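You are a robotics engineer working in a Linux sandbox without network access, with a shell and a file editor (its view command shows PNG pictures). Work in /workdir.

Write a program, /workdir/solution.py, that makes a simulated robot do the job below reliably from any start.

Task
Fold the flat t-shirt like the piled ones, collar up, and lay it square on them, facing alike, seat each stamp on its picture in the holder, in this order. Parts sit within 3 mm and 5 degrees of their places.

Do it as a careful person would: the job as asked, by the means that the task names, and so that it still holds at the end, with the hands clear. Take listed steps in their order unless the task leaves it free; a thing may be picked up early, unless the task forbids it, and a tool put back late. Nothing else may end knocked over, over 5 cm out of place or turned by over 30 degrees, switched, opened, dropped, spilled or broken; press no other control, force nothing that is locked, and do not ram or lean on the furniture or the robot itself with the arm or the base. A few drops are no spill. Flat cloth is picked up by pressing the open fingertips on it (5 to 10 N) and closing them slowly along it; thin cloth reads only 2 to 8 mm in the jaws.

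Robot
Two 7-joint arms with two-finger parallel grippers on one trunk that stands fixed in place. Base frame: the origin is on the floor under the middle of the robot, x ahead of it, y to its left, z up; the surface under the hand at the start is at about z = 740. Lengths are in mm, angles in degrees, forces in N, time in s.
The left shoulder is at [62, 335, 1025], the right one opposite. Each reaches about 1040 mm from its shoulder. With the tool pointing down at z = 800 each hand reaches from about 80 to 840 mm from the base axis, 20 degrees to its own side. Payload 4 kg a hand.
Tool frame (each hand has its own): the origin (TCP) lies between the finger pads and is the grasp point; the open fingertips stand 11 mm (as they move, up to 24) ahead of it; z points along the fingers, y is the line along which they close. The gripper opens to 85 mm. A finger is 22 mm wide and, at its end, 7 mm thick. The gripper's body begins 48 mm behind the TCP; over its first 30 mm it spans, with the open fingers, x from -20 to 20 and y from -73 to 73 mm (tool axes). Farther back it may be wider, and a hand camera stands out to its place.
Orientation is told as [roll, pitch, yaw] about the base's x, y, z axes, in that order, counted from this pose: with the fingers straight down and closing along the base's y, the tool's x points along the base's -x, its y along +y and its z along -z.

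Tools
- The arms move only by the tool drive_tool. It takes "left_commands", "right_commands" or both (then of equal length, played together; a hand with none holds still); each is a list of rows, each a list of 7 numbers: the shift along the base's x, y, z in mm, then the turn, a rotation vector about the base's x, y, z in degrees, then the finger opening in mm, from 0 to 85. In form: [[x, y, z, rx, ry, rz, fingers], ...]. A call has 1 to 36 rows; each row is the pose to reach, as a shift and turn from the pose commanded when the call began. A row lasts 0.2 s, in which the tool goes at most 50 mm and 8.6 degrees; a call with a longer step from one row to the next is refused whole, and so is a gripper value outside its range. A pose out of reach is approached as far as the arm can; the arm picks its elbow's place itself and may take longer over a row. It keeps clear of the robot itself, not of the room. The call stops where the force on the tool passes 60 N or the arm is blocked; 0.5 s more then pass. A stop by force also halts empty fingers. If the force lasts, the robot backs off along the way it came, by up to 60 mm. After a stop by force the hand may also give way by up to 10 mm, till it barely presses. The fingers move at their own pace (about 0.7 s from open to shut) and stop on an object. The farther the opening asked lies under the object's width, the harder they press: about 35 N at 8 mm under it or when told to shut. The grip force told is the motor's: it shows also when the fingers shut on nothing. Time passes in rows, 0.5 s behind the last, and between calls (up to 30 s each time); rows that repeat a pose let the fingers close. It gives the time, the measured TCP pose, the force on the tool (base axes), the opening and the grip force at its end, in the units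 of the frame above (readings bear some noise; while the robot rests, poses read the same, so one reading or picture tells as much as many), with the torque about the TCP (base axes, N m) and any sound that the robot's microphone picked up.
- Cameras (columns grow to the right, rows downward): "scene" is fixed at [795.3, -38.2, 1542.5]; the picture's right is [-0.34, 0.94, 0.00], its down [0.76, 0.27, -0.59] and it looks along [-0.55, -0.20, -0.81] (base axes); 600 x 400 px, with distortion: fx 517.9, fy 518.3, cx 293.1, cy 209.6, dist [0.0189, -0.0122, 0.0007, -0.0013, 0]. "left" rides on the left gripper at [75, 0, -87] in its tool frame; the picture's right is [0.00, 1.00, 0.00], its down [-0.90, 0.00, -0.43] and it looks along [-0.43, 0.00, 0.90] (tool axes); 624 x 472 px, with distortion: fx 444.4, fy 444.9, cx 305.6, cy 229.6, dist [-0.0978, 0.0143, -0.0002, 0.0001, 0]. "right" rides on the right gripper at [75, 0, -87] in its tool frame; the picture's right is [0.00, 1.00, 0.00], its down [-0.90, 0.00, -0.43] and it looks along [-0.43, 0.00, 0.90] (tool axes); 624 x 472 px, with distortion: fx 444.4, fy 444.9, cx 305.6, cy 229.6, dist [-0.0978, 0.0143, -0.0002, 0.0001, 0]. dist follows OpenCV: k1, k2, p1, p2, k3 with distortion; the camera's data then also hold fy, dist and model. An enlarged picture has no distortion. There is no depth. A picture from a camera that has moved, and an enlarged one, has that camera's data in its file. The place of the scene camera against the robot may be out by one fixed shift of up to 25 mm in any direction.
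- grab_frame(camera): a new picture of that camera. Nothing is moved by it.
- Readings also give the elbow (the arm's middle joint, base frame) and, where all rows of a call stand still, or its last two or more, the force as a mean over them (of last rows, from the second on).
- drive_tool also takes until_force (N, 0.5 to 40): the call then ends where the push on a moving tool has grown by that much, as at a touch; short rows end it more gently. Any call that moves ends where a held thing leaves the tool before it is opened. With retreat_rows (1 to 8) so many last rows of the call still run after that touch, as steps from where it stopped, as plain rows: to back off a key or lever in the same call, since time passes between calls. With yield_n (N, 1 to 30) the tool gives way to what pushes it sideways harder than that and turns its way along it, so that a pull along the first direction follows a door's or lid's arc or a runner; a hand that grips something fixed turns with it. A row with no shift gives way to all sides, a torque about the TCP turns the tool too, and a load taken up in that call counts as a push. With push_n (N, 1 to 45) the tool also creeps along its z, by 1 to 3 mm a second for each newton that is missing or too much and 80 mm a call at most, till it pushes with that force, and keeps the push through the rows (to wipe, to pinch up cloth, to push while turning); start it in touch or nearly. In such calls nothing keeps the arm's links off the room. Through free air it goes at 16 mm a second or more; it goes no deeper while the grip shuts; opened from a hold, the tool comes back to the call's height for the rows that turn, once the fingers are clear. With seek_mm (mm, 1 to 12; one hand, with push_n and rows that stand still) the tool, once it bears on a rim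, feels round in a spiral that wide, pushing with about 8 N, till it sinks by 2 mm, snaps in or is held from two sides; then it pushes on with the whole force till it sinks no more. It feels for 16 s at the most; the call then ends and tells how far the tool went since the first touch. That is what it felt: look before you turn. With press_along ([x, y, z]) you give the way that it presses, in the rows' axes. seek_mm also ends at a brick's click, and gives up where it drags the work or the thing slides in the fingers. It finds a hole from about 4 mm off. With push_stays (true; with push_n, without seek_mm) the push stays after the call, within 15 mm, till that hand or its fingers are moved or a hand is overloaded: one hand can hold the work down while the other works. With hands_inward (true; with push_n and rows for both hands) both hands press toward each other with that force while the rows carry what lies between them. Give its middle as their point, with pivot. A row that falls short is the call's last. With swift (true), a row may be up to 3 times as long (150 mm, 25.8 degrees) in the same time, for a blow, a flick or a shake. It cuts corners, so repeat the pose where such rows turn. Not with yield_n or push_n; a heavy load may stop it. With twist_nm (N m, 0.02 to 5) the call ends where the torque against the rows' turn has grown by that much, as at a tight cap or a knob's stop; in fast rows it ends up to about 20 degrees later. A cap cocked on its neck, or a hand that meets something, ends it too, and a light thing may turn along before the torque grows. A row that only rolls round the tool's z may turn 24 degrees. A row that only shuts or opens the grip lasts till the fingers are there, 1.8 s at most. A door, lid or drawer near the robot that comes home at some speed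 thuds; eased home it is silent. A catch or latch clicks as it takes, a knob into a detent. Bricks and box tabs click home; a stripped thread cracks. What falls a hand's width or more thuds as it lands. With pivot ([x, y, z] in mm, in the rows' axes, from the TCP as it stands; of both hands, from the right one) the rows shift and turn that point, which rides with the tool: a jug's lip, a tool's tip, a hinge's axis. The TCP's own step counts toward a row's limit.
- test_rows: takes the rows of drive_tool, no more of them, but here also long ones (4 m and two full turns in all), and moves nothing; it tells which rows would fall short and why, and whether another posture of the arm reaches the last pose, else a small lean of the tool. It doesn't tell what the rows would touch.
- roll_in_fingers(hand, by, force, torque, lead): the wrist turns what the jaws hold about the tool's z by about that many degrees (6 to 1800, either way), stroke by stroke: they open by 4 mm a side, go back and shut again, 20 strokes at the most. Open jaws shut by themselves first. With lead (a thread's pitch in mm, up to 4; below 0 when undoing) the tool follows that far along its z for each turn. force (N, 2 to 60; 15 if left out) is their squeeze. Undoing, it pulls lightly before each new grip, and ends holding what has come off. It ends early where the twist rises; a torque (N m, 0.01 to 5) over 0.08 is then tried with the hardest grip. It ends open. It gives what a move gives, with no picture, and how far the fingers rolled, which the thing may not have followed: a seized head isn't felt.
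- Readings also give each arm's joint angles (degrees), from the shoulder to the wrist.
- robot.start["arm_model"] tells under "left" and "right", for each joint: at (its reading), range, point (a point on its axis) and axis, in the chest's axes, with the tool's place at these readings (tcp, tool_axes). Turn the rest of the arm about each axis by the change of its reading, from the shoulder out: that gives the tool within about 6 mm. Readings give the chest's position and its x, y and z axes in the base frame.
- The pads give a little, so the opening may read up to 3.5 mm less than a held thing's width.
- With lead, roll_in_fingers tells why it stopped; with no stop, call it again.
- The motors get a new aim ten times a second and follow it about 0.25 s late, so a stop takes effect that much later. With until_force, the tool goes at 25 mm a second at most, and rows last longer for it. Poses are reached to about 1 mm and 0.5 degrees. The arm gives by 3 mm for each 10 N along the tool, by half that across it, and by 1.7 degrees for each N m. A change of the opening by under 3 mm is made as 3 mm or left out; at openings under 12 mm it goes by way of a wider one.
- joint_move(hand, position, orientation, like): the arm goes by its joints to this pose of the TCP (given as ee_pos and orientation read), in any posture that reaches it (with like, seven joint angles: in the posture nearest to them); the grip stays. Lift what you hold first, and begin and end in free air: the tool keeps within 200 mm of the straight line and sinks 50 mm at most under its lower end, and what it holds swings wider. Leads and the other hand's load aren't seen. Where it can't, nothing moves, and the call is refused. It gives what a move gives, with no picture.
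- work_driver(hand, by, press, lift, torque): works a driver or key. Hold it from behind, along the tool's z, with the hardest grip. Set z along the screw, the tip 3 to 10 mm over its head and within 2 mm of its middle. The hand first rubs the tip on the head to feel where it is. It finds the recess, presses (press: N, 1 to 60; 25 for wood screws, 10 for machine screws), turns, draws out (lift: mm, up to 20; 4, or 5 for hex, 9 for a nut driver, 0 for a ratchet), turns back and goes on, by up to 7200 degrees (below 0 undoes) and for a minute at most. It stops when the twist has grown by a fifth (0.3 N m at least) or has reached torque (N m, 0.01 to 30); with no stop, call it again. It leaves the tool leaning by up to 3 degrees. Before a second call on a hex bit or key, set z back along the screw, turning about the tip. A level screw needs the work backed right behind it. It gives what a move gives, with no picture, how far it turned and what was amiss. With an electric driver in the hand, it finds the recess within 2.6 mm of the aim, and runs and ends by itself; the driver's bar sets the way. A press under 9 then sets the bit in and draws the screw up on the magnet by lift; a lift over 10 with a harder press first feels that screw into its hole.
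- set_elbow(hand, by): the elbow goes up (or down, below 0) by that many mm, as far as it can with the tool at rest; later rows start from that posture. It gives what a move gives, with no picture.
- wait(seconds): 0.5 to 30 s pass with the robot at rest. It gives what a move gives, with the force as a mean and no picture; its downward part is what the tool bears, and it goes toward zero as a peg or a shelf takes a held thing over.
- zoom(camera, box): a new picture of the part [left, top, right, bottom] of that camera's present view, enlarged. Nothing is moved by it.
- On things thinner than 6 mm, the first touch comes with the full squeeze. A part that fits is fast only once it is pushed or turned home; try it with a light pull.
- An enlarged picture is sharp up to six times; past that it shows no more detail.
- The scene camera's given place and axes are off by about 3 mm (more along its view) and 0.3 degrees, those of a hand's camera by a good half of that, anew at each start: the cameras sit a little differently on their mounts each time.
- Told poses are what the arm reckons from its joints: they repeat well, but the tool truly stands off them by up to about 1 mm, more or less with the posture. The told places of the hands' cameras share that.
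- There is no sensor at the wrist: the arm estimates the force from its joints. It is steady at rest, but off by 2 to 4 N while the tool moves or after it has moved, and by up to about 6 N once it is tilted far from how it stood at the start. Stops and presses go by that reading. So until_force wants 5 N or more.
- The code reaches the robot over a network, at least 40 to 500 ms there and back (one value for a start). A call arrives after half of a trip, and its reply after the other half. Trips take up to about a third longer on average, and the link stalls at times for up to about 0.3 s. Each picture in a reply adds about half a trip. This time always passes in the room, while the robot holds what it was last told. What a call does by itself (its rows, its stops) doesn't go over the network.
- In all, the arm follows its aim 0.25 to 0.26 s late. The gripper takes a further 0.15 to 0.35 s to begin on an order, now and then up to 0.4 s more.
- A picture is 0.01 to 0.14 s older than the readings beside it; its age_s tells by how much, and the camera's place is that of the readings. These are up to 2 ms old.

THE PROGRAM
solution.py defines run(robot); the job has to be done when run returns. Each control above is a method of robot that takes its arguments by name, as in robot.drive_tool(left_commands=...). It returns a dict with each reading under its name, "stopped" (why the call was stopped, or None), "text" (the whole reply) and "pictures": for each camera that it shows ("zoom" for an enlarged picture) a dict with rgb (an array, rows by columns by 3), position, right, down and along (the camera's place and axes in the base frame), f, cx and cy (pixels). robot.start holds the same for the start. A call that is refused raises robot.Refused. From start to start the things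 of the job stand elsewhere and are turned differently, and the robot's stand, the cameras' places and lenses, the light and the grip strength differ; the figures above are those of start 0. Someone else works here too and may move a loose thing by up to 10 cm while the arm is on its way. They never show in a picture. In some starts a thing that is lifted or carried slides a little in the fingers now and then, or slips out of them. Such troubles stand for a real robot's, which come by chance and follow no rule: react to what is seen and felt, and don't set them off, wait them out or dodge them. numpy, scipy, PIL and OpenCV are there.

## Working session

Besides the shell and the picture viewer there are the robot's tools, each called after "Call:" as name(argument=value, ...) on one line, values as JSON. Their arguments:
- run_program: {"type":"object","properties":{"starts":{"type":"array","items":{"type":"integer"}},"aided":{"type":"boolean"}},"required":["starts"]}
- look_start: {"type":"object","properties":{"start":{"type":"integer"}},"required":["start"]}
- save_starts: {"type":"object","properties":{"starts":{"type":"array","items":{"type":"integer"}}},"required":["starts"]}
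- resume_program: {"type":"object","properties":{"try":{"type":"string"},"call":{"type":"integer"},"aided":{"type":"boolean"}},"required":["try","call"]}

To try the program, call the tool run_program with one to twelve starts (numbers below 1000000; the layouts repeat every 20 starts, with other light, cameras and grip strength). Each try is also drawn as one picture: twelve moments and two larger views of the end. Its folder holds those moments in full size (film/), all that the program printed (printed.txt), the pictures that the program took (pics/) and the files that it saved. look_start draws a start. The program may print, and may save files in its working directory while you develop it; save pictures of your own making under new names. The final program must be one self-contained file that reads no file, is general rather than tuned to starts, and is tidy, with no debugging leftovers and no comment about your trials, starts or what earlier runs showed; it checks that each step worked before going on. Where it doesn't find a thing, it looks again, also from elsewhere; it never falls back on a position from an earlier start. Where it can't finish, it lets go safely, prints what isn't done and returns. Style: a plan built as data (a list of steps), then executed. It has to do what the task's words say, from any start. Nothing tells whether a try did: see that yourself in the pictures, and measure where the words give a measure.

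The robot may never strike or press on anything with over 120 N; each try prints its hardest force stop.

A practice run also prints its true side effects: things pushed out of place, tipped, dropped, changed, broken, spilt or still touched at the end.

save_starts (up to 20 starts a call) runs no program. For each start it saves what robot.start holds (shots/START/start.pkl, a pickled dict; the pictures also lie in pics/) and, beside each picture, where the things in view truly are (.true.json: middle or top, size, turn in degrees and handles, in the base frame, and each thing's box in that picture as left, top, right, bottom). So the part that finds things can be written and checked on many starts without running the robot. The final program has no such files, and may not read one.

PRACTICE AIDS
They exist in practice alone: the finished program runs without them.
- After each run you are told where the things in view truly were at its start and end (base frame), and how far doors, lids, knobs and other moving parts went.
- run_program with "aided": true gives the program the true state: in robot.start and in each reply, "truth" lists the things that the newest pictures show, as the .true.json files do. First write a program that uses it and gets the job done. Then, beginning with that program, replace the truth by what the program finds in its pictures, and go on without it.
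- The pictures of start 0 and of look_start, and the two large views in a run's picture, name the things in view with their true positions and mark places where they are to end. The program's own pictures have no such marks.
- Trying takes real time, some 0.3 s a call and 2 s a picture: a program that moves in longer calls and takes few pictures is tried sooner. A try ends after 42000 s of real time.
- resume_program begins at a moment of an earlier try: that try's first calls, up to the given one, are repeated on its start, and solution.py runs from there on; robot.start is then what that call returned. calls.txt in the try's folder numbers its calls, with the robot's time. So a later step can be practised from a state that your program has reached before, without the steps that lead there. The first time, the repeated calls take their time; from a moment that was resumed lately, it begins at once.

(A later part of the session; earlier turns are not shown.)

Call:
run_program(starts=[5,8,12,14,15,17,19,3], aided=true)

```text
start 5: the program ran to its end; ended at 141 s after 82 calls; force stops 0; side effects: none; picture: runs/016_start5/film.png
truly, at the start (base frame, mm): stamped yellow t-shirt middle [481.0, 70.0, 742.0], its own corners (two of the hem, then the upper outer ends) [[250.0, 237.0, 742.0], [250.0, -96.0, 742.0], [596.0, -182.0, 743.0], [596.0, 322.0, 743.0]], the middle of its top edge [684.0, 70.0, 742.0], 100% lying open; wooden coffee stamp middle [275.0, -162.0, 749.0], turned -122.0 degrees; wooden cup stamp middle [366.0, -188.0, 749.0], turned -78.0 degrees; wooden steam stamp middle [437.0, -157.0, 749.0], turned -69.0 degrees; folded yellow t-shirt middle [346.0, -345.0, 771.0], turned -92.0 degrees; folded yellow t-shirt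 middle [356.0, -344.0, 750.0], turned -95.0 degrees; blue stamp holder middle [560.0, -350.0, 747.0], turned -90.0 degrees; brown ink cube middle [670.0, -400.0, 749.0], turned -90.0 degrees
truly, at the end (base frame, mm): stamped yellow t-shirt middle [486.0, 68.0, 743.0], its own corners (two of the hem, then the upper outer ends) [[249.0, 222.0, 742.0], [287.0, -109.0, 742.0], [596.0, -182.0, 742.0], [596.0, 322.0, 742.0]], the middle of its top edge [684.0, 70.0, 742.0], 100% lying open; wooden coffee stamp middle [561.0, -349.0, 757.0], turned -90.0 degrees; wooden cup stamp middle [561.0, -412.0, 757.0], turned -90.0 degrees; wooden steam stamp middle [561.0, -288.0, 757.0], turned -90.0 degrees; blue stamp holder middle [560.0, -350.0, 747.0], turned -90.0 degrees; brown ink cube middle [670.0, -400.0, 749.0], turned -90.0 degrees; folded yellow t-shirt middle [346.0, -345.0, 771.0], turned -92.0 degrees; folded yellow t-shirt middle [356.0, -344.0, 750.0], turned -95.0 degrees

start 8: the program ran to its end; ended at 146 s after 82 calls; force stops 0; side effects: none; picture: runs/016_start8/film.png
truly, at the start (base frame, mm): stamped yellow t-shirt middle [481.0, 70.0, 742.0], its own corners (two of the hem, then the upper outer ends) [[250.0, 237.0, 742.0], [250.0, -96.0, 742.0], [596.0, -182.0, 743.0], [596.0, 322.0, 743.0]], the middle of its top edge [684.0, 70.0, 742.0], 100% lying open; wooden coffee stamp middle [246.0, -189.0, 749.0], turned -91.0 degrees; wooden cup stamp middle [349.0, -174.0, 749.0], turned -61.0 degrees; wooden steam stamp middle [450.0, -151.0, 749.0], turned -95.0 degrees; folded yellow t-shirt middle [358.0, -347.0, 771.0], turned -94.0 degrees; folded yellow t-shirt middle [368.0, -348.0, 750.0], turned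 -97.0 degrees; blue stamp holder middle [560.0, -350.0, 747.0], turned -90.0 degrees; brown ink cube middle [670.0, -400.0, 749.0], turned -90.0 degrees
truly, at the end (base frame, mm): stamped yellow t-shirt middle [486.0, 68.0, 743.0], its own corners (two of the hem, then the upper outer ends) [[249.0, 222.0, 742.0], [283.0, -108.0, 742.0], [596.0, -182.0, 742.0], [596.0, 322.0, 742.0]], the middle of its top edge [684.0, 70.0, 742.0], 100% lying open; wooden coffee stamp middle [560.0, -349.0, 757.0], turned -90.0 degrees; wooden cup stamp middle [560.0, -412.0, 757.0], turned -90.0 degrees; wooden steam stamp middle [560.0, -287.0, 757.0], turned -91.0 degrees; blue stamp holder middle [560.0, -350.0, 747.0], turned -90.0 degrees; brown ink cube middle [670.0, -400.0, 749.0], turned -90.0 degrees; folded yellow t-shirt middle [358.0, -347.0, 771.0], turned -94.0 degrees; folded yellow t-shirt middle [368.0, -348.0, 750.0], turned -97.0 degrees

start 12: the program ran to its end; ended at 158 s after 110 calls; force stops 0; side effects: none; picture: runs/016_start12/film.png
truly, at the start (base frame, mm): stamped yellow t-shirt middle [512.0, 135.0, 742.0], its own corners (two of the hem, then the upper outer ends) [[293.0, 317.0, 742.0], [270.0, -15.0, 742.0], [609.0, -125.0, 743.0], [644.0, 378.0, 743.0]], the middle of its top edge [714.0, 121.0, 742.0], 100% lying open; wooden coffee stamp middle [267.0, -190.0, 749.0], turned -83.0 degrees; wooden cup stamp middle [365.0, -167.0, 749.0], turned -82.0 degrees; wooden steam stamp middle [444.0, -188.0, 749.0], turned -104.0 degrees; folded yellow t-shirt middle [363.0, -362.0, 771.0], turned -90.0 degrees; blue stamp holder middle [560.0, -350.0, 747.0], turned -90.0 degrees; folded yellow t-shirt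 middle [373.0, -359.0, 750.0], turned -93.0 degrees; brown ink cube middle [670.0, -400.0, 749.0], turned -90.0 degrees
truly, at the end (base frame, mm): stamped yellow t-shirt middle [512.0, 135.0, 742.0], its own corners (two of the hem, then the upper outer ends) [[293.0, 317.0, 742.0], [270.0, -15.0, 742.0], [609.0, -125.0, 743.0], [644.0, 378.0, 743.0]], the middle of its top edge [714.0, 121.0, 742.0], 100% lying open; wooden coffee stamp middle [561.0, -350.0, 757.0], turned -89.0 degrees; wooden cup stamp middle [561.0, -411.0, 757.0], turned -90.0 degrees; wooden steam stamp middle [560.0, -287.0, 757.0], turned -90.0 degrees; blue stamp holder middle [560.0, -350.0, 747.0], turned -90.0 degrees; brown ink cube middle [670.0, -400.0, 749.0], turned -90.0 degrees; folded yellow t-shirt middle [363.0, -362.0, 771.0], turned -90.0 degrees; folded yellow t-shirt middle [373.0, -359.0, 750.0], turned -93.0 degrees
trying again: a move ended early: stopped in row 18 (right hand): the held thing left the tool; the commanded pose is now the measured one

start 14: the program ran to its end; ended at 132 s after 97 calls; force stops 0; side effects: none; picture: runs/016_start14/film.png
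truly, at the start (base frame, mm): stamped yellow t-shirt middle [481.0, 70.0, 742.0], its own corners (two of the hem, then the upper outer ends) [[249.0, 237.0, 742.0], [250.0, -96.0, 742.0], [596.0, -182.0, 743.0], [596.0, 323.0, 743.0]], the middle of its top edge [684.0, 70.0, 742.0], 100% lying open; wooden coffee stamp middle [285.0, -183.0, 749.0], turned -100.0 degrees; wooden cup stamp middle [355.0, -182.0, 749.0], turned -99.0 degrees; wooden steam stamp middle [433.0, -148.0, 749.0], turned -110.0 degrees; blue stamp holder middle [560.0, -350.0, 747.0], turned -90.0 degrees; folded yellow t-shirt middle [349.0, -344.0, 771.0], turned -90.0 degrees; folded yellow t-shirt middle [359.0, -340.0, 750.0], turned -92.0 degrees; brown ink cube middle [670.0, -400.0, 749.0], turned -90.0 degrees
truly, at the end (base frame, mm): stamped yellow t-shirt middle [485.0, 69.0, 742.0], its own corners (two of the hem, then the upper outer ends) [[249.0, 225.0, 742.0], [277.0, -106.0, 742.0], [596.0, -182.0, 742.0], [596.0, 323.0, 742.0]], the middle of its top edge [684.0, 70.0, 742.0], 100% lying open; wooden coffee stamp middle [560.0, -349.0, 757.0], turned -90.0 degrees; wooden cup stamp middle [560.0, -412.0, 757.0], turned -90.0 degrees; wooden steam stamp middle [560.0, -288.0, 757.0], turned -90.0 degrees; blue stamp holder middle [560.0, -350.0, 747.0], turned -90.0 degrees; brown ink cube middle [670.0, -400.0, 749.0], turned -90.0 degrees; folded yellow t-shirt middle [349.0, -344.0, 771.0], turned -90.0 degrees; folded yellow t-shirt middle [359.0, -340.0, 750.0], turned -92.0 degrees
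trying again: a move ended early: stopped in row 6 (right hand): the held thing left the tool; the commanded pose is now the measured one

start 15: the program ran to its end; ended at 118 s after 84 calls; force stops 0; side effects: none; picture: runs/016_start15/film.png
truly, at the start (base frame, mm): stamped yellow t-shirt middle [465.0, 82.0, 742.0], its own corners (two of the hem, then the upper outer ends) [[219.0, 226.0, 742.0], [250.0, -105.0, 742.0], [601.0, -159.0, 743.0], [556.0, 343.0, 743.0]], the middle of its top edge [667.0, 100.0, 742.0], 100% lying open; wooden coffee stamp middle [256.0, -214.0, 749.0], turned -87.0 degrees; wooden cup stamp middle [361.0, -210.0, 749.0], turned -103.0 degrees; wooden steam stamp middle [460.0, -181.0, 749.0], turned -89.0 degrees; folded yellow t-shirt middle [365.0, -405.0, 771.0], turned -89.0 degrees; folded yellow t-shirt middle [375.0, -401.0, 750.0], turned -91.0 degrees; blue stamp holder middle [560.0, -400.0, 747.0], turned -90.0 degrees; brown ink cube middle [670.0, -450.0, 749.0], turned -90.0 degrees
truly, at the end (base frame, mm): stamped yellow t-shirt middle [465.0, 82.0, 742.0], its own corners (two of the hem, then the upper outer ends) [[219.0, 226.0, 742.0], [250.0, -105.0, 742.0], [601.0, -159.0, 743.0], [556.0, 343.0, 743.0]], the middle of its top edge [667.0, 100.0, 742.0], 100% lying open; wooden coffee stamp middle [560.0, -399.0, 757.0], turned -90.0 degrees; wooden cup stamp middle [560.0, -462.0, 757.0], turned -90.0 degrees; wooden steam stamp middle [560.0, -338.0, 757.0], turned -91.0 degrees; blue stamp holder middle [560.0, -400.0, 747.0], turned -90.0 degrees; brown ink cube middle [670.0, -450.0, 749.0], turned -90.0 degrees; folded yellow t-shirt middle [365.0, -405.0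, 771.0], turned -89.0 degrees; folded yellow t-shirt middle [375.0, -401.0, 750.0], turned -91.0 degrees

start 17: the program ran to its end; ended at 189 s after 118 calls; force stops 0; side effects: none; picture: runs/016_start17/film.png
truly, at the start (base frame, mm): stamped yellow t-shirt middle [539.0, 114.0, 742.0], its own corners (two of the hem, then the upper outer ends) [[306.0, 279.0, 742.0], [309.0, -54.0, 742.0], [656.0, -137.0, 743.0], [652.0, 367.0, 743.0]], the middle of its top edge [742.0, 115.0, 742.0], 100% lying open; wooden coffee stamp middle [343.0, -136.0, 749.0], turned -94.0 degrees; wooden cup stamp middle [422.0, -149.0, 749.0], turned -99.0 degrees; wooden steam stamp middle [521.0, -195.0, 749.0], turned -83.0 degrees; folded yellow t-shirt middle [465.0, -352.0, 771.0], turned -91.0 degrees; folded yellow t-shirt middle [475.0, -350.0, 750.0], turned -94.0 degrees; blue stamp holder middle [660.0, -350.0, 747.0], turned -90.0 degrees; brown ink cube middle [770.0, -400.0, 749.0], turned -90.0 degrees
truly, at the end (base frame, mm): stamped yellow t-shirt middle [539.0, 114.0, 742.0], its own corners (two of the hem, then the upper outer ends) [[306.0, 279.0, 742.0], [309.0, -54.0, 742.0], [656.0, -137.0, 743.0], [652.0, 367.0, 743.0]], the middle of its top edge [742.0, 115.0, 742.0], 100% lying open; wooden coffee stamp middle [662.0, -351.0, 757.0], turned -92.0 degrees; wooden cup stamp middle [662.0, -412.0, 757.0], turned -92.0 degrees; wooden steam stamp middle [664.0, -288.0, 757.0], turned -91.0 degrees; blue stamp holder middle [663.0, -350.0, 747.0], turned -91.0 degrees; brown ink cube middle [770.0, -400.0, 749.0], turned -90.0 degrees; folded yellow t-shirt middle [465.0, -352.0, 771.0], turned -91.0 degrees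; folded yellow t-shirt middle [475.0, -350.0, 750.0], turned -94.0 degrees
trying again: a move ended early: stopped in row 21 (right hand): the held thing left the tool; the commanded pose is now the measured one
trying again: the fingers missed the stamp

start 19: the program ran to its end; ended at 184 s after 127 calls; force stops 0; side effects: none; picture: runs/016_start19/film.png
truly, at the start (base frame, mm): stamped yellow t-shirt middle [471.0, 115.0, 742.0], its own corners (two of the hem, then the upper outer ends) [[244.0, 288.0, 742.0], [235.0, -45.0, 742.0], [578.0, -140.0, 743.0], [593.0, 364.0, 743.0]], the middle of its top edge [674.0, 109.0, 742.0], 100% lying open; wooden coffee stamp middle [253.0, -174.0, 749.0], turned -66.0 degrees; wooden cup stamp middle [338.0, -180.0, 749.0], turned -101.0 degrees; wooden steam stamp middle [414.0, -152.0, 749.0], turned -85.0 degrees; folded yellow t-shirt middle [363.0, -350.0, 771.0], turned -93.0 degrees; blue stamp holder middle [560.0, -350.0, 747.0], turned -90.0 degrees; folded yellow t-shirt middle [373.0, -350.0, 750.0], turned -95.0 degrees; brown ink cube middle [670.0, -400.0, 749.0], turned -90.0 degrees
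truly, at the end (base frame, mm): stamped yellow t-shirt middle [471.0, 115.0, 742.0], its own corners (two of the hem, then the upper outer ends) [[244.0, 288.0, 742.0], [235.0, -45.0, 742.0], [578.0, -140.0, 743.0], [593.0, 364.0, 743.0]], the middle of its top edge [674.0, 109.0, 742.0], 100% lying open; wooden coffee stamp middle [560.0, -351.0, 757.0], turned -91.0 degrees; wooden cup stamp middle [560.0, -412.0, 757.0], turned -90.0 degrees; wooden steam stamp middle [560.0, -289.0, 757.0], turned -90.0 degrees; blue stamp holder middle [560.0, -350.0, 747.0], turned -90.0 degrees; brown ink cube middle [670.0, -400.0, 749.0], turned -90.0 degrees; folded yellow t-shirt middle [363.0, -350.0, 771.0], turned -93.0 degrees; folded yellow t-shirt middle [373.0, -350.0, 750.0], turned -95.0 degrees
trying again: a move ended early: stopped in row 22 (right hand): the held thing left the tool; the commanded pose is now the measured one
trying again: a move ended early: stopped in row 7 (right hand): the held thing left the tool; the commanded pose is now the measured one

start 3: the program ran to its end; ended at 108 s after 79 calls; force stops 0; side effects: none; picture: runs/016_start3/film.png
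truly, at the start (base frame, mm): stamped yellow t-shirt middle [618.0, 115.0, 742.0], its own corners (two of the hem, then the upper outer ends) [[382.0, 276.0, 742.0], [391.0, -57.0, 742.0], [739.0, -134.0, 742.0], [726.0, 370.0, 743.0]], the middle of its top edge [821.0, 120.0, 742.0], 100% lying open; wooden coffee stamp middle [372.0, -184.0, 749.0], turned -123.0 degrees; wooden cup stamp middle [460.0, -173.0, 749.0], turned -107.0 degrees; wooden steam stamp middle [550.0, -175.0, 749.0], turned -62.0 degrees; folded yellow t-shirt middle [465.0, -355.0, 771.0], turned -89.0 degrees; folded yellow t-shirt middle [475.0, -351.0, 750.0], turned -91.0 degrees; blue stamp holder middle [660.0, -350.0, 747.0], turned -90.0 degrees; brown ink cube middle [770.0, -400.0, 749.0], turned -90.0 degrees
truly, at the end (base frame, mm): stamped yellow t-shirt middle [618.0, 115.0, 742.0], its own corners (two of the hem, then the upper outer ends) [[382.0, 276.0, 742.0], [391.0, -57.0, 742.0], [739.0, -134.0, 742.0], [726.0, 370.0, 743.0]], the middle of its top edge [821.0, 120.0, 742.0], 100% lying open; wooden coffee stamp middle [661.0, -350.0, 757.0], turned -89.0 degrees; wooden cup stamp middle [660.0, -412.0, 757.0], turned -89.0 degrees; wooden steam stamp middle [660.0, -288.0, 757.0], turned -89.0 degrees; blue stamp holder middle [660.0, -350.0, 747.0], turned -90.0 degrees; brown ink cube middle [770.0, -400.0, 749.0], turned -90.0 degrees; folded yellow t-shirt middle [465.0, -355.0, 771.0], turned -89.0 degrees; folded yellow t-shirt middle [475.0, -351.0, 750.0], turned -91.0 degrees
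```

```bash
cd /workdir && for s in 5 17; do echo == $s; cut -c1-130 runs/016_start$s/dbg.txt | grep -v "^  #hover"; done
```

```text
== 5
  #take_pos t2 w1 l 480 201 1056 F -1 -1 1 op 85.1 E 199 336 1422 j7 156 | r 450 -260 1036 F 0 -0 -0 op 85.1 E 154 -156 1396 j7 -1
  #find_clo t22 w15 r 445 -310 1048 F -0 0 -1 op 85.1 E 81 -320 1445 j7 -1 
  #find_hol t24 w17 r 523 -340 895 F -1 -1 -1 op 85.1 E 210 -240 1408 j7 16 
  #find_sta t27 w21 r 392 -161 996 F -0 -0 1 op 85.1 E 71 -318 1445 j7 -36 
measure [ 3.664e+02 -1.886e+02  1.870e+01  1.190e+01  2.000e-01  3.000e-01] 0.99
measure [ 5.608e+02 -4.127e+02  8.200e+00  2.000e-01  0.000e+00  0.000e+00] 0.99
measure [ 3.664e+02 -1.890e+02  1.880e+01  1.190e+01  1.000e-01  2.000e-01] 0.99
grasp [ 366. -189.   19.   12.    0.    0.] True
  #grip_sta t44 w37 r 367 -189 775 F -2 -2 0 op 57.1 E 226 -201 1389 j7 100 
  #grip_sta t46 w38 r 366 -189 745 F -0 -0 -0 op 57.1 E 255 -196 1373 j7 102 
  #grip_sta t48 w40 r 366 -189 745 F -0 0 -0 op 44.8 E 255 -196 1373 j7 102 
  #carry_st t53 w46 r 561 -412 781 F 0 1 -0 op 44.8 E 352 -314 1327 j7 118 
hold -1.0 0.91
  #carry_st t55 w49 r 562 -414 771 F -1 -0 0 op 44.8 E 359 -313 1321 j7 118 
hold -0.0 0.93
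  #carry_st t56 w51 r 561 -413 765 F -0 -1 -0 op 44.8 E 359 -315 1321 j7 118 
  #insert_s t58 w53 r 561 -414 753 F -1 1 2 op 44.8 E 366 -318 1314 j7 118 stopped in row 6 (right hand): the force on the tool ch
insert 8.2 stopped in row 6 (right hand): the force on the tool changed
  #insert_s t60 w55 r 562 -413 753 F -0 1 1 op 56.8 E 366 -318 1313 j7 118 
  #set_down t61 w56 r 562 -413 753 F -0 1 1 op 56.8 E 366 -318 1313 j7 118 
  #set_down t62 w57 r 562 -413 798 F -0 0 -2 op 56.8 E 343 -315 1336 j7 116 
measure [ 5.622e+02 -4.128e+02  2.720e+01  5.000e-01  2.000e-01  2.000e-01] 0.99
measure [ 2.753e+02 -1.623e+02  1.860e+01 -3.230e+01  5.000e-01 -1.000e-01] 1.0
grasp [ 275. -162.   19.  -32.    0.   -6.] False
  #grip_sta t69 w63 r 275 -163 775 F -0 -1 0 op 56.8 E 169 -161 1395 j7 40 
  #grip_sta t71 w65 r 276 -162 745 F 0 -1 2 op 56.8 E 195 -140 1375 j7 42 
  #grip_sta t73 w66 r 275 -162 745 F 0 -1 2 op 44.8 E 195 -140 1375 j7 42 
  #set_down t75 w68 r 389 -85 764 F -2 -1 -2 op 44.8 E 226 -127 1354 j7 61 
  #set_down t77 w102 r 389 -85 747 F -1 0 2 op 44.8 E 234 -118 1343 j7 60 stopped in row 5 (right hand): the force on the tool cha
  #set_down t79 w132 r 389 -85 746 F -1 -1 -0 op 57.1 E 235 -117 1343 j7 60 
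  #set_down t80 w137 r 389 -85 792 F -0 0 -2 op 57.1 E 212 -139 1368 j7 59 
measure [389.2 -88.7  18.    2.2   0.8   2.2] 1.0
measure [ 5.607e+02 -3.504e+02  9.100e+00  3.000e-01  2.000e-01  1.000e-01] 1.0
measure [389.4 -88.8  17.5   2.1   0.7   2. ] 1.0
grasp [389. -88.  19.   2.   0.   0.] True
  #grip_sta t91 w146 r 389 -88 775 F -0 0 0 op 57.1 E 233 -164 1370 j7 69 
  #grip_sta t93 w151 r 390 -88 746 F 0 -0 0 op 57.1 E 253 -153 1354 j7 69 
  #grip_sta t94 w156 r 390 -88 746 F -0 -0 0 op 44.8 E 253 -153 1354 j7 69 
  #carry_st t100 w167 r 561 -351 781 F -0 0 1 op 44.8 E 342 -309 1337 j7 102 
hold -0.4 0.95
  #carry_st t101 w169 r 560 -351 772 F -0 -1 -0 op 44.8 E 347 -312 1332 j7 102 
hold -0.4 0.94
  #carry_st t103 w171 r 560 -351 764 F -0 -0 -0 op 44.8 E 352 -312 1328 j7 102 
  #insert_s t105 w173 r 561 -352 753 F -0 -0 1 op 44.8 E 357 -311 1323 j7 102 stopped in row 5 (right hand): the force on the tool
insert 8.0 stopped in row 5 (right hand): the force on the tool changed
  #insert_s t106 w174 r 561 -352 753 F -0 -0 1 op 56.8 E 357 -311 1323 j7 102 
  #set_down t107 w175 r 561 -352 753 F -0 -0 1 op 56.8 E 357 -311 1323 j7 102 
  #set_down t109 w176 r 561 -352 799 F 1 -2 -1 op 56.8 E 332 -312 1345 j7 101 
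measure [ 5.612e+02 -3.503e+02  2.650e+01  2.000e-01  5.000e-01 -2.000e-01] 1.0
measure [ 437.7 -158.    19.4   21.4    0.     0.5] 1.0
measure [ 5.607e+02 -2.882e+02  9.300e+00  0.000e+00 -1.000e-01 -3.000e-01] 0.99
measure [ 4.378e+02 -1.580e+02  1.950e+01  2.130e+01  2.000e-01  5.000e-01] 1.0
grasp [ 438. -158.   19.   21.    0.    0.] True
  #grip_sta t122 w187 r 438 -159 775 F -1 -1 0 op 56.8 E 277 -225 1370 j7 92 
  #grip_sta t124 w188 r 438 -159 745 F -1 -1 1 op 56.8 E 297 -218 1354 j7 92 
  #grip_sta t125 w189 r 438 -159 746 F -0 -1 2 op 44.8 E 297 -218 1354 j7 92 
  #carry_st t130 w194 r 561 -289 782 F -0 -1 -1 op 44.8 E 338 -285 1337 j7 93 
hold 0.4 0.95
  #carry_st t131 w196 r 561 -289 772 F -0 0 0 op 44.8 E 343 -284 1332 j7 93 
hold -0.2 0.92
  #carry_st t133 w198 r 561 -289 765 F -1 -0 -1 op 44.8 E 347 -282 1329 j7 94 
  #insert_s t135 w200 r 561 -289 754 F -2 -0 1 op 44.8 E 353 -287 1323 j7 94 stopped in row 6 (right hand): the force on the tool 
insert 8.6 stopped in row 6 (right hand): the force on the tool changed
  #insert_s t137 w201 r 561 -289 754 F -2 -0 1 op 57.1 E 353 -287 1323 j7 94 
  #set_down t138 w202 r 561 -289 754 F -2 -0 1 op 57.1 E 353 -287 1323 j7 94 
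  #set_down t139 w203 r 561 -289 799 F -2 0 -0 op 57.1 E 329 -290 1346 j7 93 
measure [ 5.614e+02 -2.886e+02  2.750e+01  2.000e-01  2.000e-01  3.000e-01] 1.0
== 17
  #take_pos t2 w1 l 479 200 1057 F 2 0 1 op 85.3 E 192 325 1424 j7 158 | r 450 -260 1036 F 0 -2 1 op 85.3 E 140 -243 1429 j7 -176 
  #find_clo t22 w15 r 446 -310 1047 F 1 -0 -1 op 85.3 E 80 -320 1445 j7 -0 
  #find_hol t25 w17 r 636 -343 895 F -0 -0 -1 op 85.3 E 295 -224 1358 j7 19 
  #find_sta t28 w20 r 504 -169 996 F 0 -0 0 op 85.3 E 135 -220 1424 j7 -10 
measure [ 4.251e+02 -1.491e+02  1.780e+01 -8.800e+00  2.000e-01 -0.000e+00] 1.0
measure [ 6.626e+02 -4.116e+02  6.800e+00 -1.000e-01  1.000e-01 -2.000e-01] 1.0
measure [ 4.252e+02 -1.489e+02  1.810e+01 -8.800e+00 -0.000e+00 -1.000e-01] 1.0
grasp [ 425. -148.   19.   -9.    0.    0.] True
  #grip_sta t42 w35 r 425 -149 775 F -1 -2 1 op 57.3 E 253 -184 1369 j7 72 
  #grip_sta t44 w37 r 425 -148 745 F -1 -1 1 op 57.3 E 274 -177 1353 j7 74 
  #grip_sta t46 w38 r 425 -148 746 F -1 -1 0 op 44.8 E 273 -176 1353 j7 74 
  #carry_st t52 w45 r 662 -324 781 F 0 -1 1 op 34.0 E 395 -290 1277 j7 99 stopped in row 21 (right hand): the held thing left the 
  #set_down t53 w46 r 662 -324 782 F 1 -0 1 op 57.3 E 395 -290 1277 j7 99 
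  #set_down t54 w47 r 662 -325 826 F -1 -1 -1 op 57.3 E 380 -293 1296 j7 98 
measure None 0.63
  #find_sta t61 w52 r 505 -169 996 F -0 -0 -1 op 85.3 E 137 -224 1425 j7 -11 
measure [ 6.557e+02 -2.333e+02  2.630e+01 -4.500e+00 -1.000e-01 -1.270e+01] 0.96
measure [ 6.559e+02 -2.339e+02  2.570e+01 -5.100e+00  2.000e-01 -1.780e+01] 0.99
grasp [ 656. -234.   26.   -5.    0.    0.] False
  #grip_sta t70 w62 r 656 -234 782 F 0 -1 2 op 57.3 E 385 -233 1274 j7 86 
  #grip_sta t72 w63 r 655 -233 751 F 1 -1 2 op 57.3 E 395 -231 1260 j7 86 
  #grip_sta t74 w65 r 655 -233 751 F 1 -1 2 op 44.8 E 395 -232 1260 j7 86 
  #set_down t75 w67 r 666 -174 775 F -1 -3 -0 op 44.8 E 390 -210 1256 j7 84 
  #set_down t78 w69 r 665 -173 751 F -0 -1 1 op 44.8 E 395 -203 1245 j7 85 stopped in row 7 (right hand): the force on the tool ch
  #set_down t79 w70 r 665 -173 751 F -1 -1 1 op 56.8 E 395 -203 1245 j7 85 
  #set_down t80 w71 r 665 -173 796 F -0 0 0 op 56.8 E 383 -209 1266 j7 84 
measure [ 6.676e+02 -1.851e+02  1.820e+01  1.000e-01  1.000e-01  0.000e+00] 1.0
measure [ 6.676e+02 -1.849e+02  1.790e+01  1.000e-01  1.000e-01 -0.000e+00] 1.0
measure [ 6.623e+02 -4.117e+02  7.200e+00 -1.000e-01  4.000e-01  1.000e-01] 1.0
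measure [ 6.674e+02 -1.850e+02  1.760e+01  1.000e-01  1.000e-01 -1.000e-01] 1.0
grasp [ 667. -184.   19.    0.    0.    0.] True
  #grip_sta t91 w83 r 667 -185 775 F 1 0 2 op 56.8 E 391 -214 1257 j7 85 
  #grip_sta t93 w84 r 667 -185 745 F -0 0 2 op 56.8 E 400 -212 1242 j7 85 
  #grip_sta t94 w86 r 667 -184 746 F -0 0 2 op 44.8 E 400 -212 1242 j7 85 
  #carry_st t97 w90 r 660 -411 781 F -1 -1 1 op 44.8 E 399 -341 1274 j7 107 
hold -0.6 0.97
  #carry_st t99 w92 r 660 -413 772 F -0 -1 0 op 44.8 E 402 -339 1270 j7 106 
hold -0.0 0.98
  #carry_st t100 w94 r 660 -411 765 F -0 0 1 op 44.8 E 404 -341 1267 j7 107 
  #insert_s t102 w97 r 660 -411 754 F -1 -1 2 op 44.8 E 408 -342 1261 j7 106 stopped in row 5 (right hand): the force on the tool 
insert 8.1 stopped in row 5 (right hand): the force on the tool changed
  #insert_s t104 w98 r 660 -411 754 F -0 -1 1 op 56.8 E 408 -342 1261 j7 106 
  #set_down t104 w99 r 660 -411 754 F -0 -1 1 op 56.8 E 408 -342 1261 j7 106 
  #set_down t106 w99 r 659 -412 799 F -0 -1 -0 op 57.3 E 393 -342 1282 j7 106 
measure [ 6.628e+02 -4.121e+02  2.580e+01 -4.000e-01  0.000e+00 -1.000e-01] 1.0
measure [ 3.461e+02 -1.360e+02  1.780e+01 -3.700e+00  1.000e-01 -3.000e-01] 1.0
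measure [ 6.624e+02 -3.497e+02  7.600e+00 -1.000e-01  6.000e-01  0.000e+00] 1.0
measure [ 3.460e+02 -1.363e+02  1.750e+01 -3.700e+00  4.000e-01 -3.000e-01] 1.0
grasp [ 346. -136.   19.   -4.    0.    0.] True
  #grip_sta t120 w113 r 346 -136 776 F -0 -0 1 op 56.8 E 220 -198 1391 j7 63 
  #grip_sta t122 w114 r 346 -136 745 F 0 -1 1 op 56.8 E 247 -184 1373 j7 64 
  #grip_sta t124 w116 r 346 -136 745 F -0 -2 1 op 44.8 E 246 -184 1373 j7 64 
  #carry_st t130 w124 r 660 -350 781 F 1 -1 -0 op 44.8 E 394 -319 1280 j7 98 
hold -0.8 0.99
  #carry_st t131 w126 r 661 -349 772 F 0 -1 1 op 44.8 E 397 -318 1276 j7 98 
hold -0.8 0.99
  #carry_st t133 w128 r 660 -350 763 F 0 -1 2 op 44.8 E 401 -322 1271 j7 98 
  #insert_s t134 w130 r 660 -350 753 F -2 -0 8 op 44.8 E 405 -322 1266 j7 98 
insert 8.4 
  #insert_s t136 w131 r 660 -350 753 F -0 -1 2 op 56.8 E 405 -322 1266 j7 98 
  #set_down t137 w132 r 660 -350 753 F -0 -1 2 op 56.8 E 405 -322 1266 j7 98 
  #set_down t138 w133 r 659 -350 795 F -1 -0 -1 op 57.3 E 390 -322 1286 j7 97 
measure [ 6.62e+02 -3.51e+02  2.54e+01 -3.00e-01 -0.00e+00 -5.00e-01] 1.0
measure [ 5.232e+02 -1.938e+02  1.820e+01  7.100e+00  2.000e-01 -0.000e+00] 1.0
measure [ 6.630e+02 -2.877e+02  7.600e+00 -1.000e-01  0.000e+00 -6.000e-01] 1.0
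measure [ 5.234e+02 -1.937e+02  1.840e+01  7.100e+00  2.000e-01 -2.000e-01] 1.0
grasp [ 523. -193.   19.    7.    0.    0.] True
  #grip_sta t150 w143 r 523 -194 775 F 1 -1 2 op 57.3 E 320 -241 1343 j7 86 
  #grip_sta t152 w144 r 524 -194 746 F -1 -1 2 op 56.8 E 337 -237 1328 j7 86 
  #grip_sta t153 w145 r 524 -194 745 F -1 -1 2 op 36.0 E 337 -237 1328 j7 86 
  #set_down t154 w146 r 524 -194 745 F -1 -1 2 op 56.8 E 337 -237 1328 j7 86 
  #set_down t156 w147 r 524 -194 790 F -0 -1 0 op 56.8 E 311 -241 1350 j7 86 
measure None 0.64
  #find_sta t161 w151 r 504 -169 994 F -1 0 0 op 84.8 E 142 -239 1427 j7 -14 
measure [ 6.202e+02 -2.124e+02  1.830e+01  1.380e+01  3.000e-01 -1.000e-01] 1.0
measure [ 6.628e+02 -2.874e+02  7.500e+00 -2.000e-01  2.000e-01 -7.000e-01] 0.99
measure [ 6.203e+02 -2.120e+02  1.820e+01  1.380e+01  2.000e-01 -2.000e-01] 1.0
grasp [ 620. -212.   19.   14.    0.    0.] True
  #grip_sta t173 w162 r 620 -212 775 F -0 -0 2 op 57.3 E 372 -250 1296 j7 97 
  #grip_sta t175 w163 r 621 -211 745 F 0 -0 1 op 57.3 E 383 -248 1281 j7 97 
  #grip_sta t177 w164 r 621 -211 745 F -0 -0 2 op 44.8 E 383 -248 1281 j7 97 
  #carry_st t180 w168 r 660 -286 782 F -0 0 -1 op 44.8 E 392 -282 1278 j7 93 
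hold 0.2 0.97
  #carry_st t181 w170 r 661 -288 772 F 0 -1 2 op 44.8 E 396 -282 1273 j7 92 
hold 0.6 0.98
  #carry_st t183 w171 r 660 -287 765 F -0 0 2 op 44.8 E 398 -281 1271 j7 93 
  #insert_s t184 w173 r 661 -287 753 F -1 -0 6 op 44.8 E 403 -281 1264 j7 93 
insert 7.6 
  #insert_s t186 w174 r 661 -287 751 F 0 -1 2 op 56.8 E 403 -281 1263 j7 93 
  #set_down t187 w175 r 661 -287 751 F 0 -1 2 op 56.8 E 403 -281 1263 j7 93 
  #set_down t188 w176 r 661 -287 795 F -0 -1 0 op 56.8 E 388 -284 1284 j7 92 
measure [ 6.667e+02 -2.872e+02  2.650e+01 -1.200e+00  1.000e-01  2.000e-01] 1.0
```

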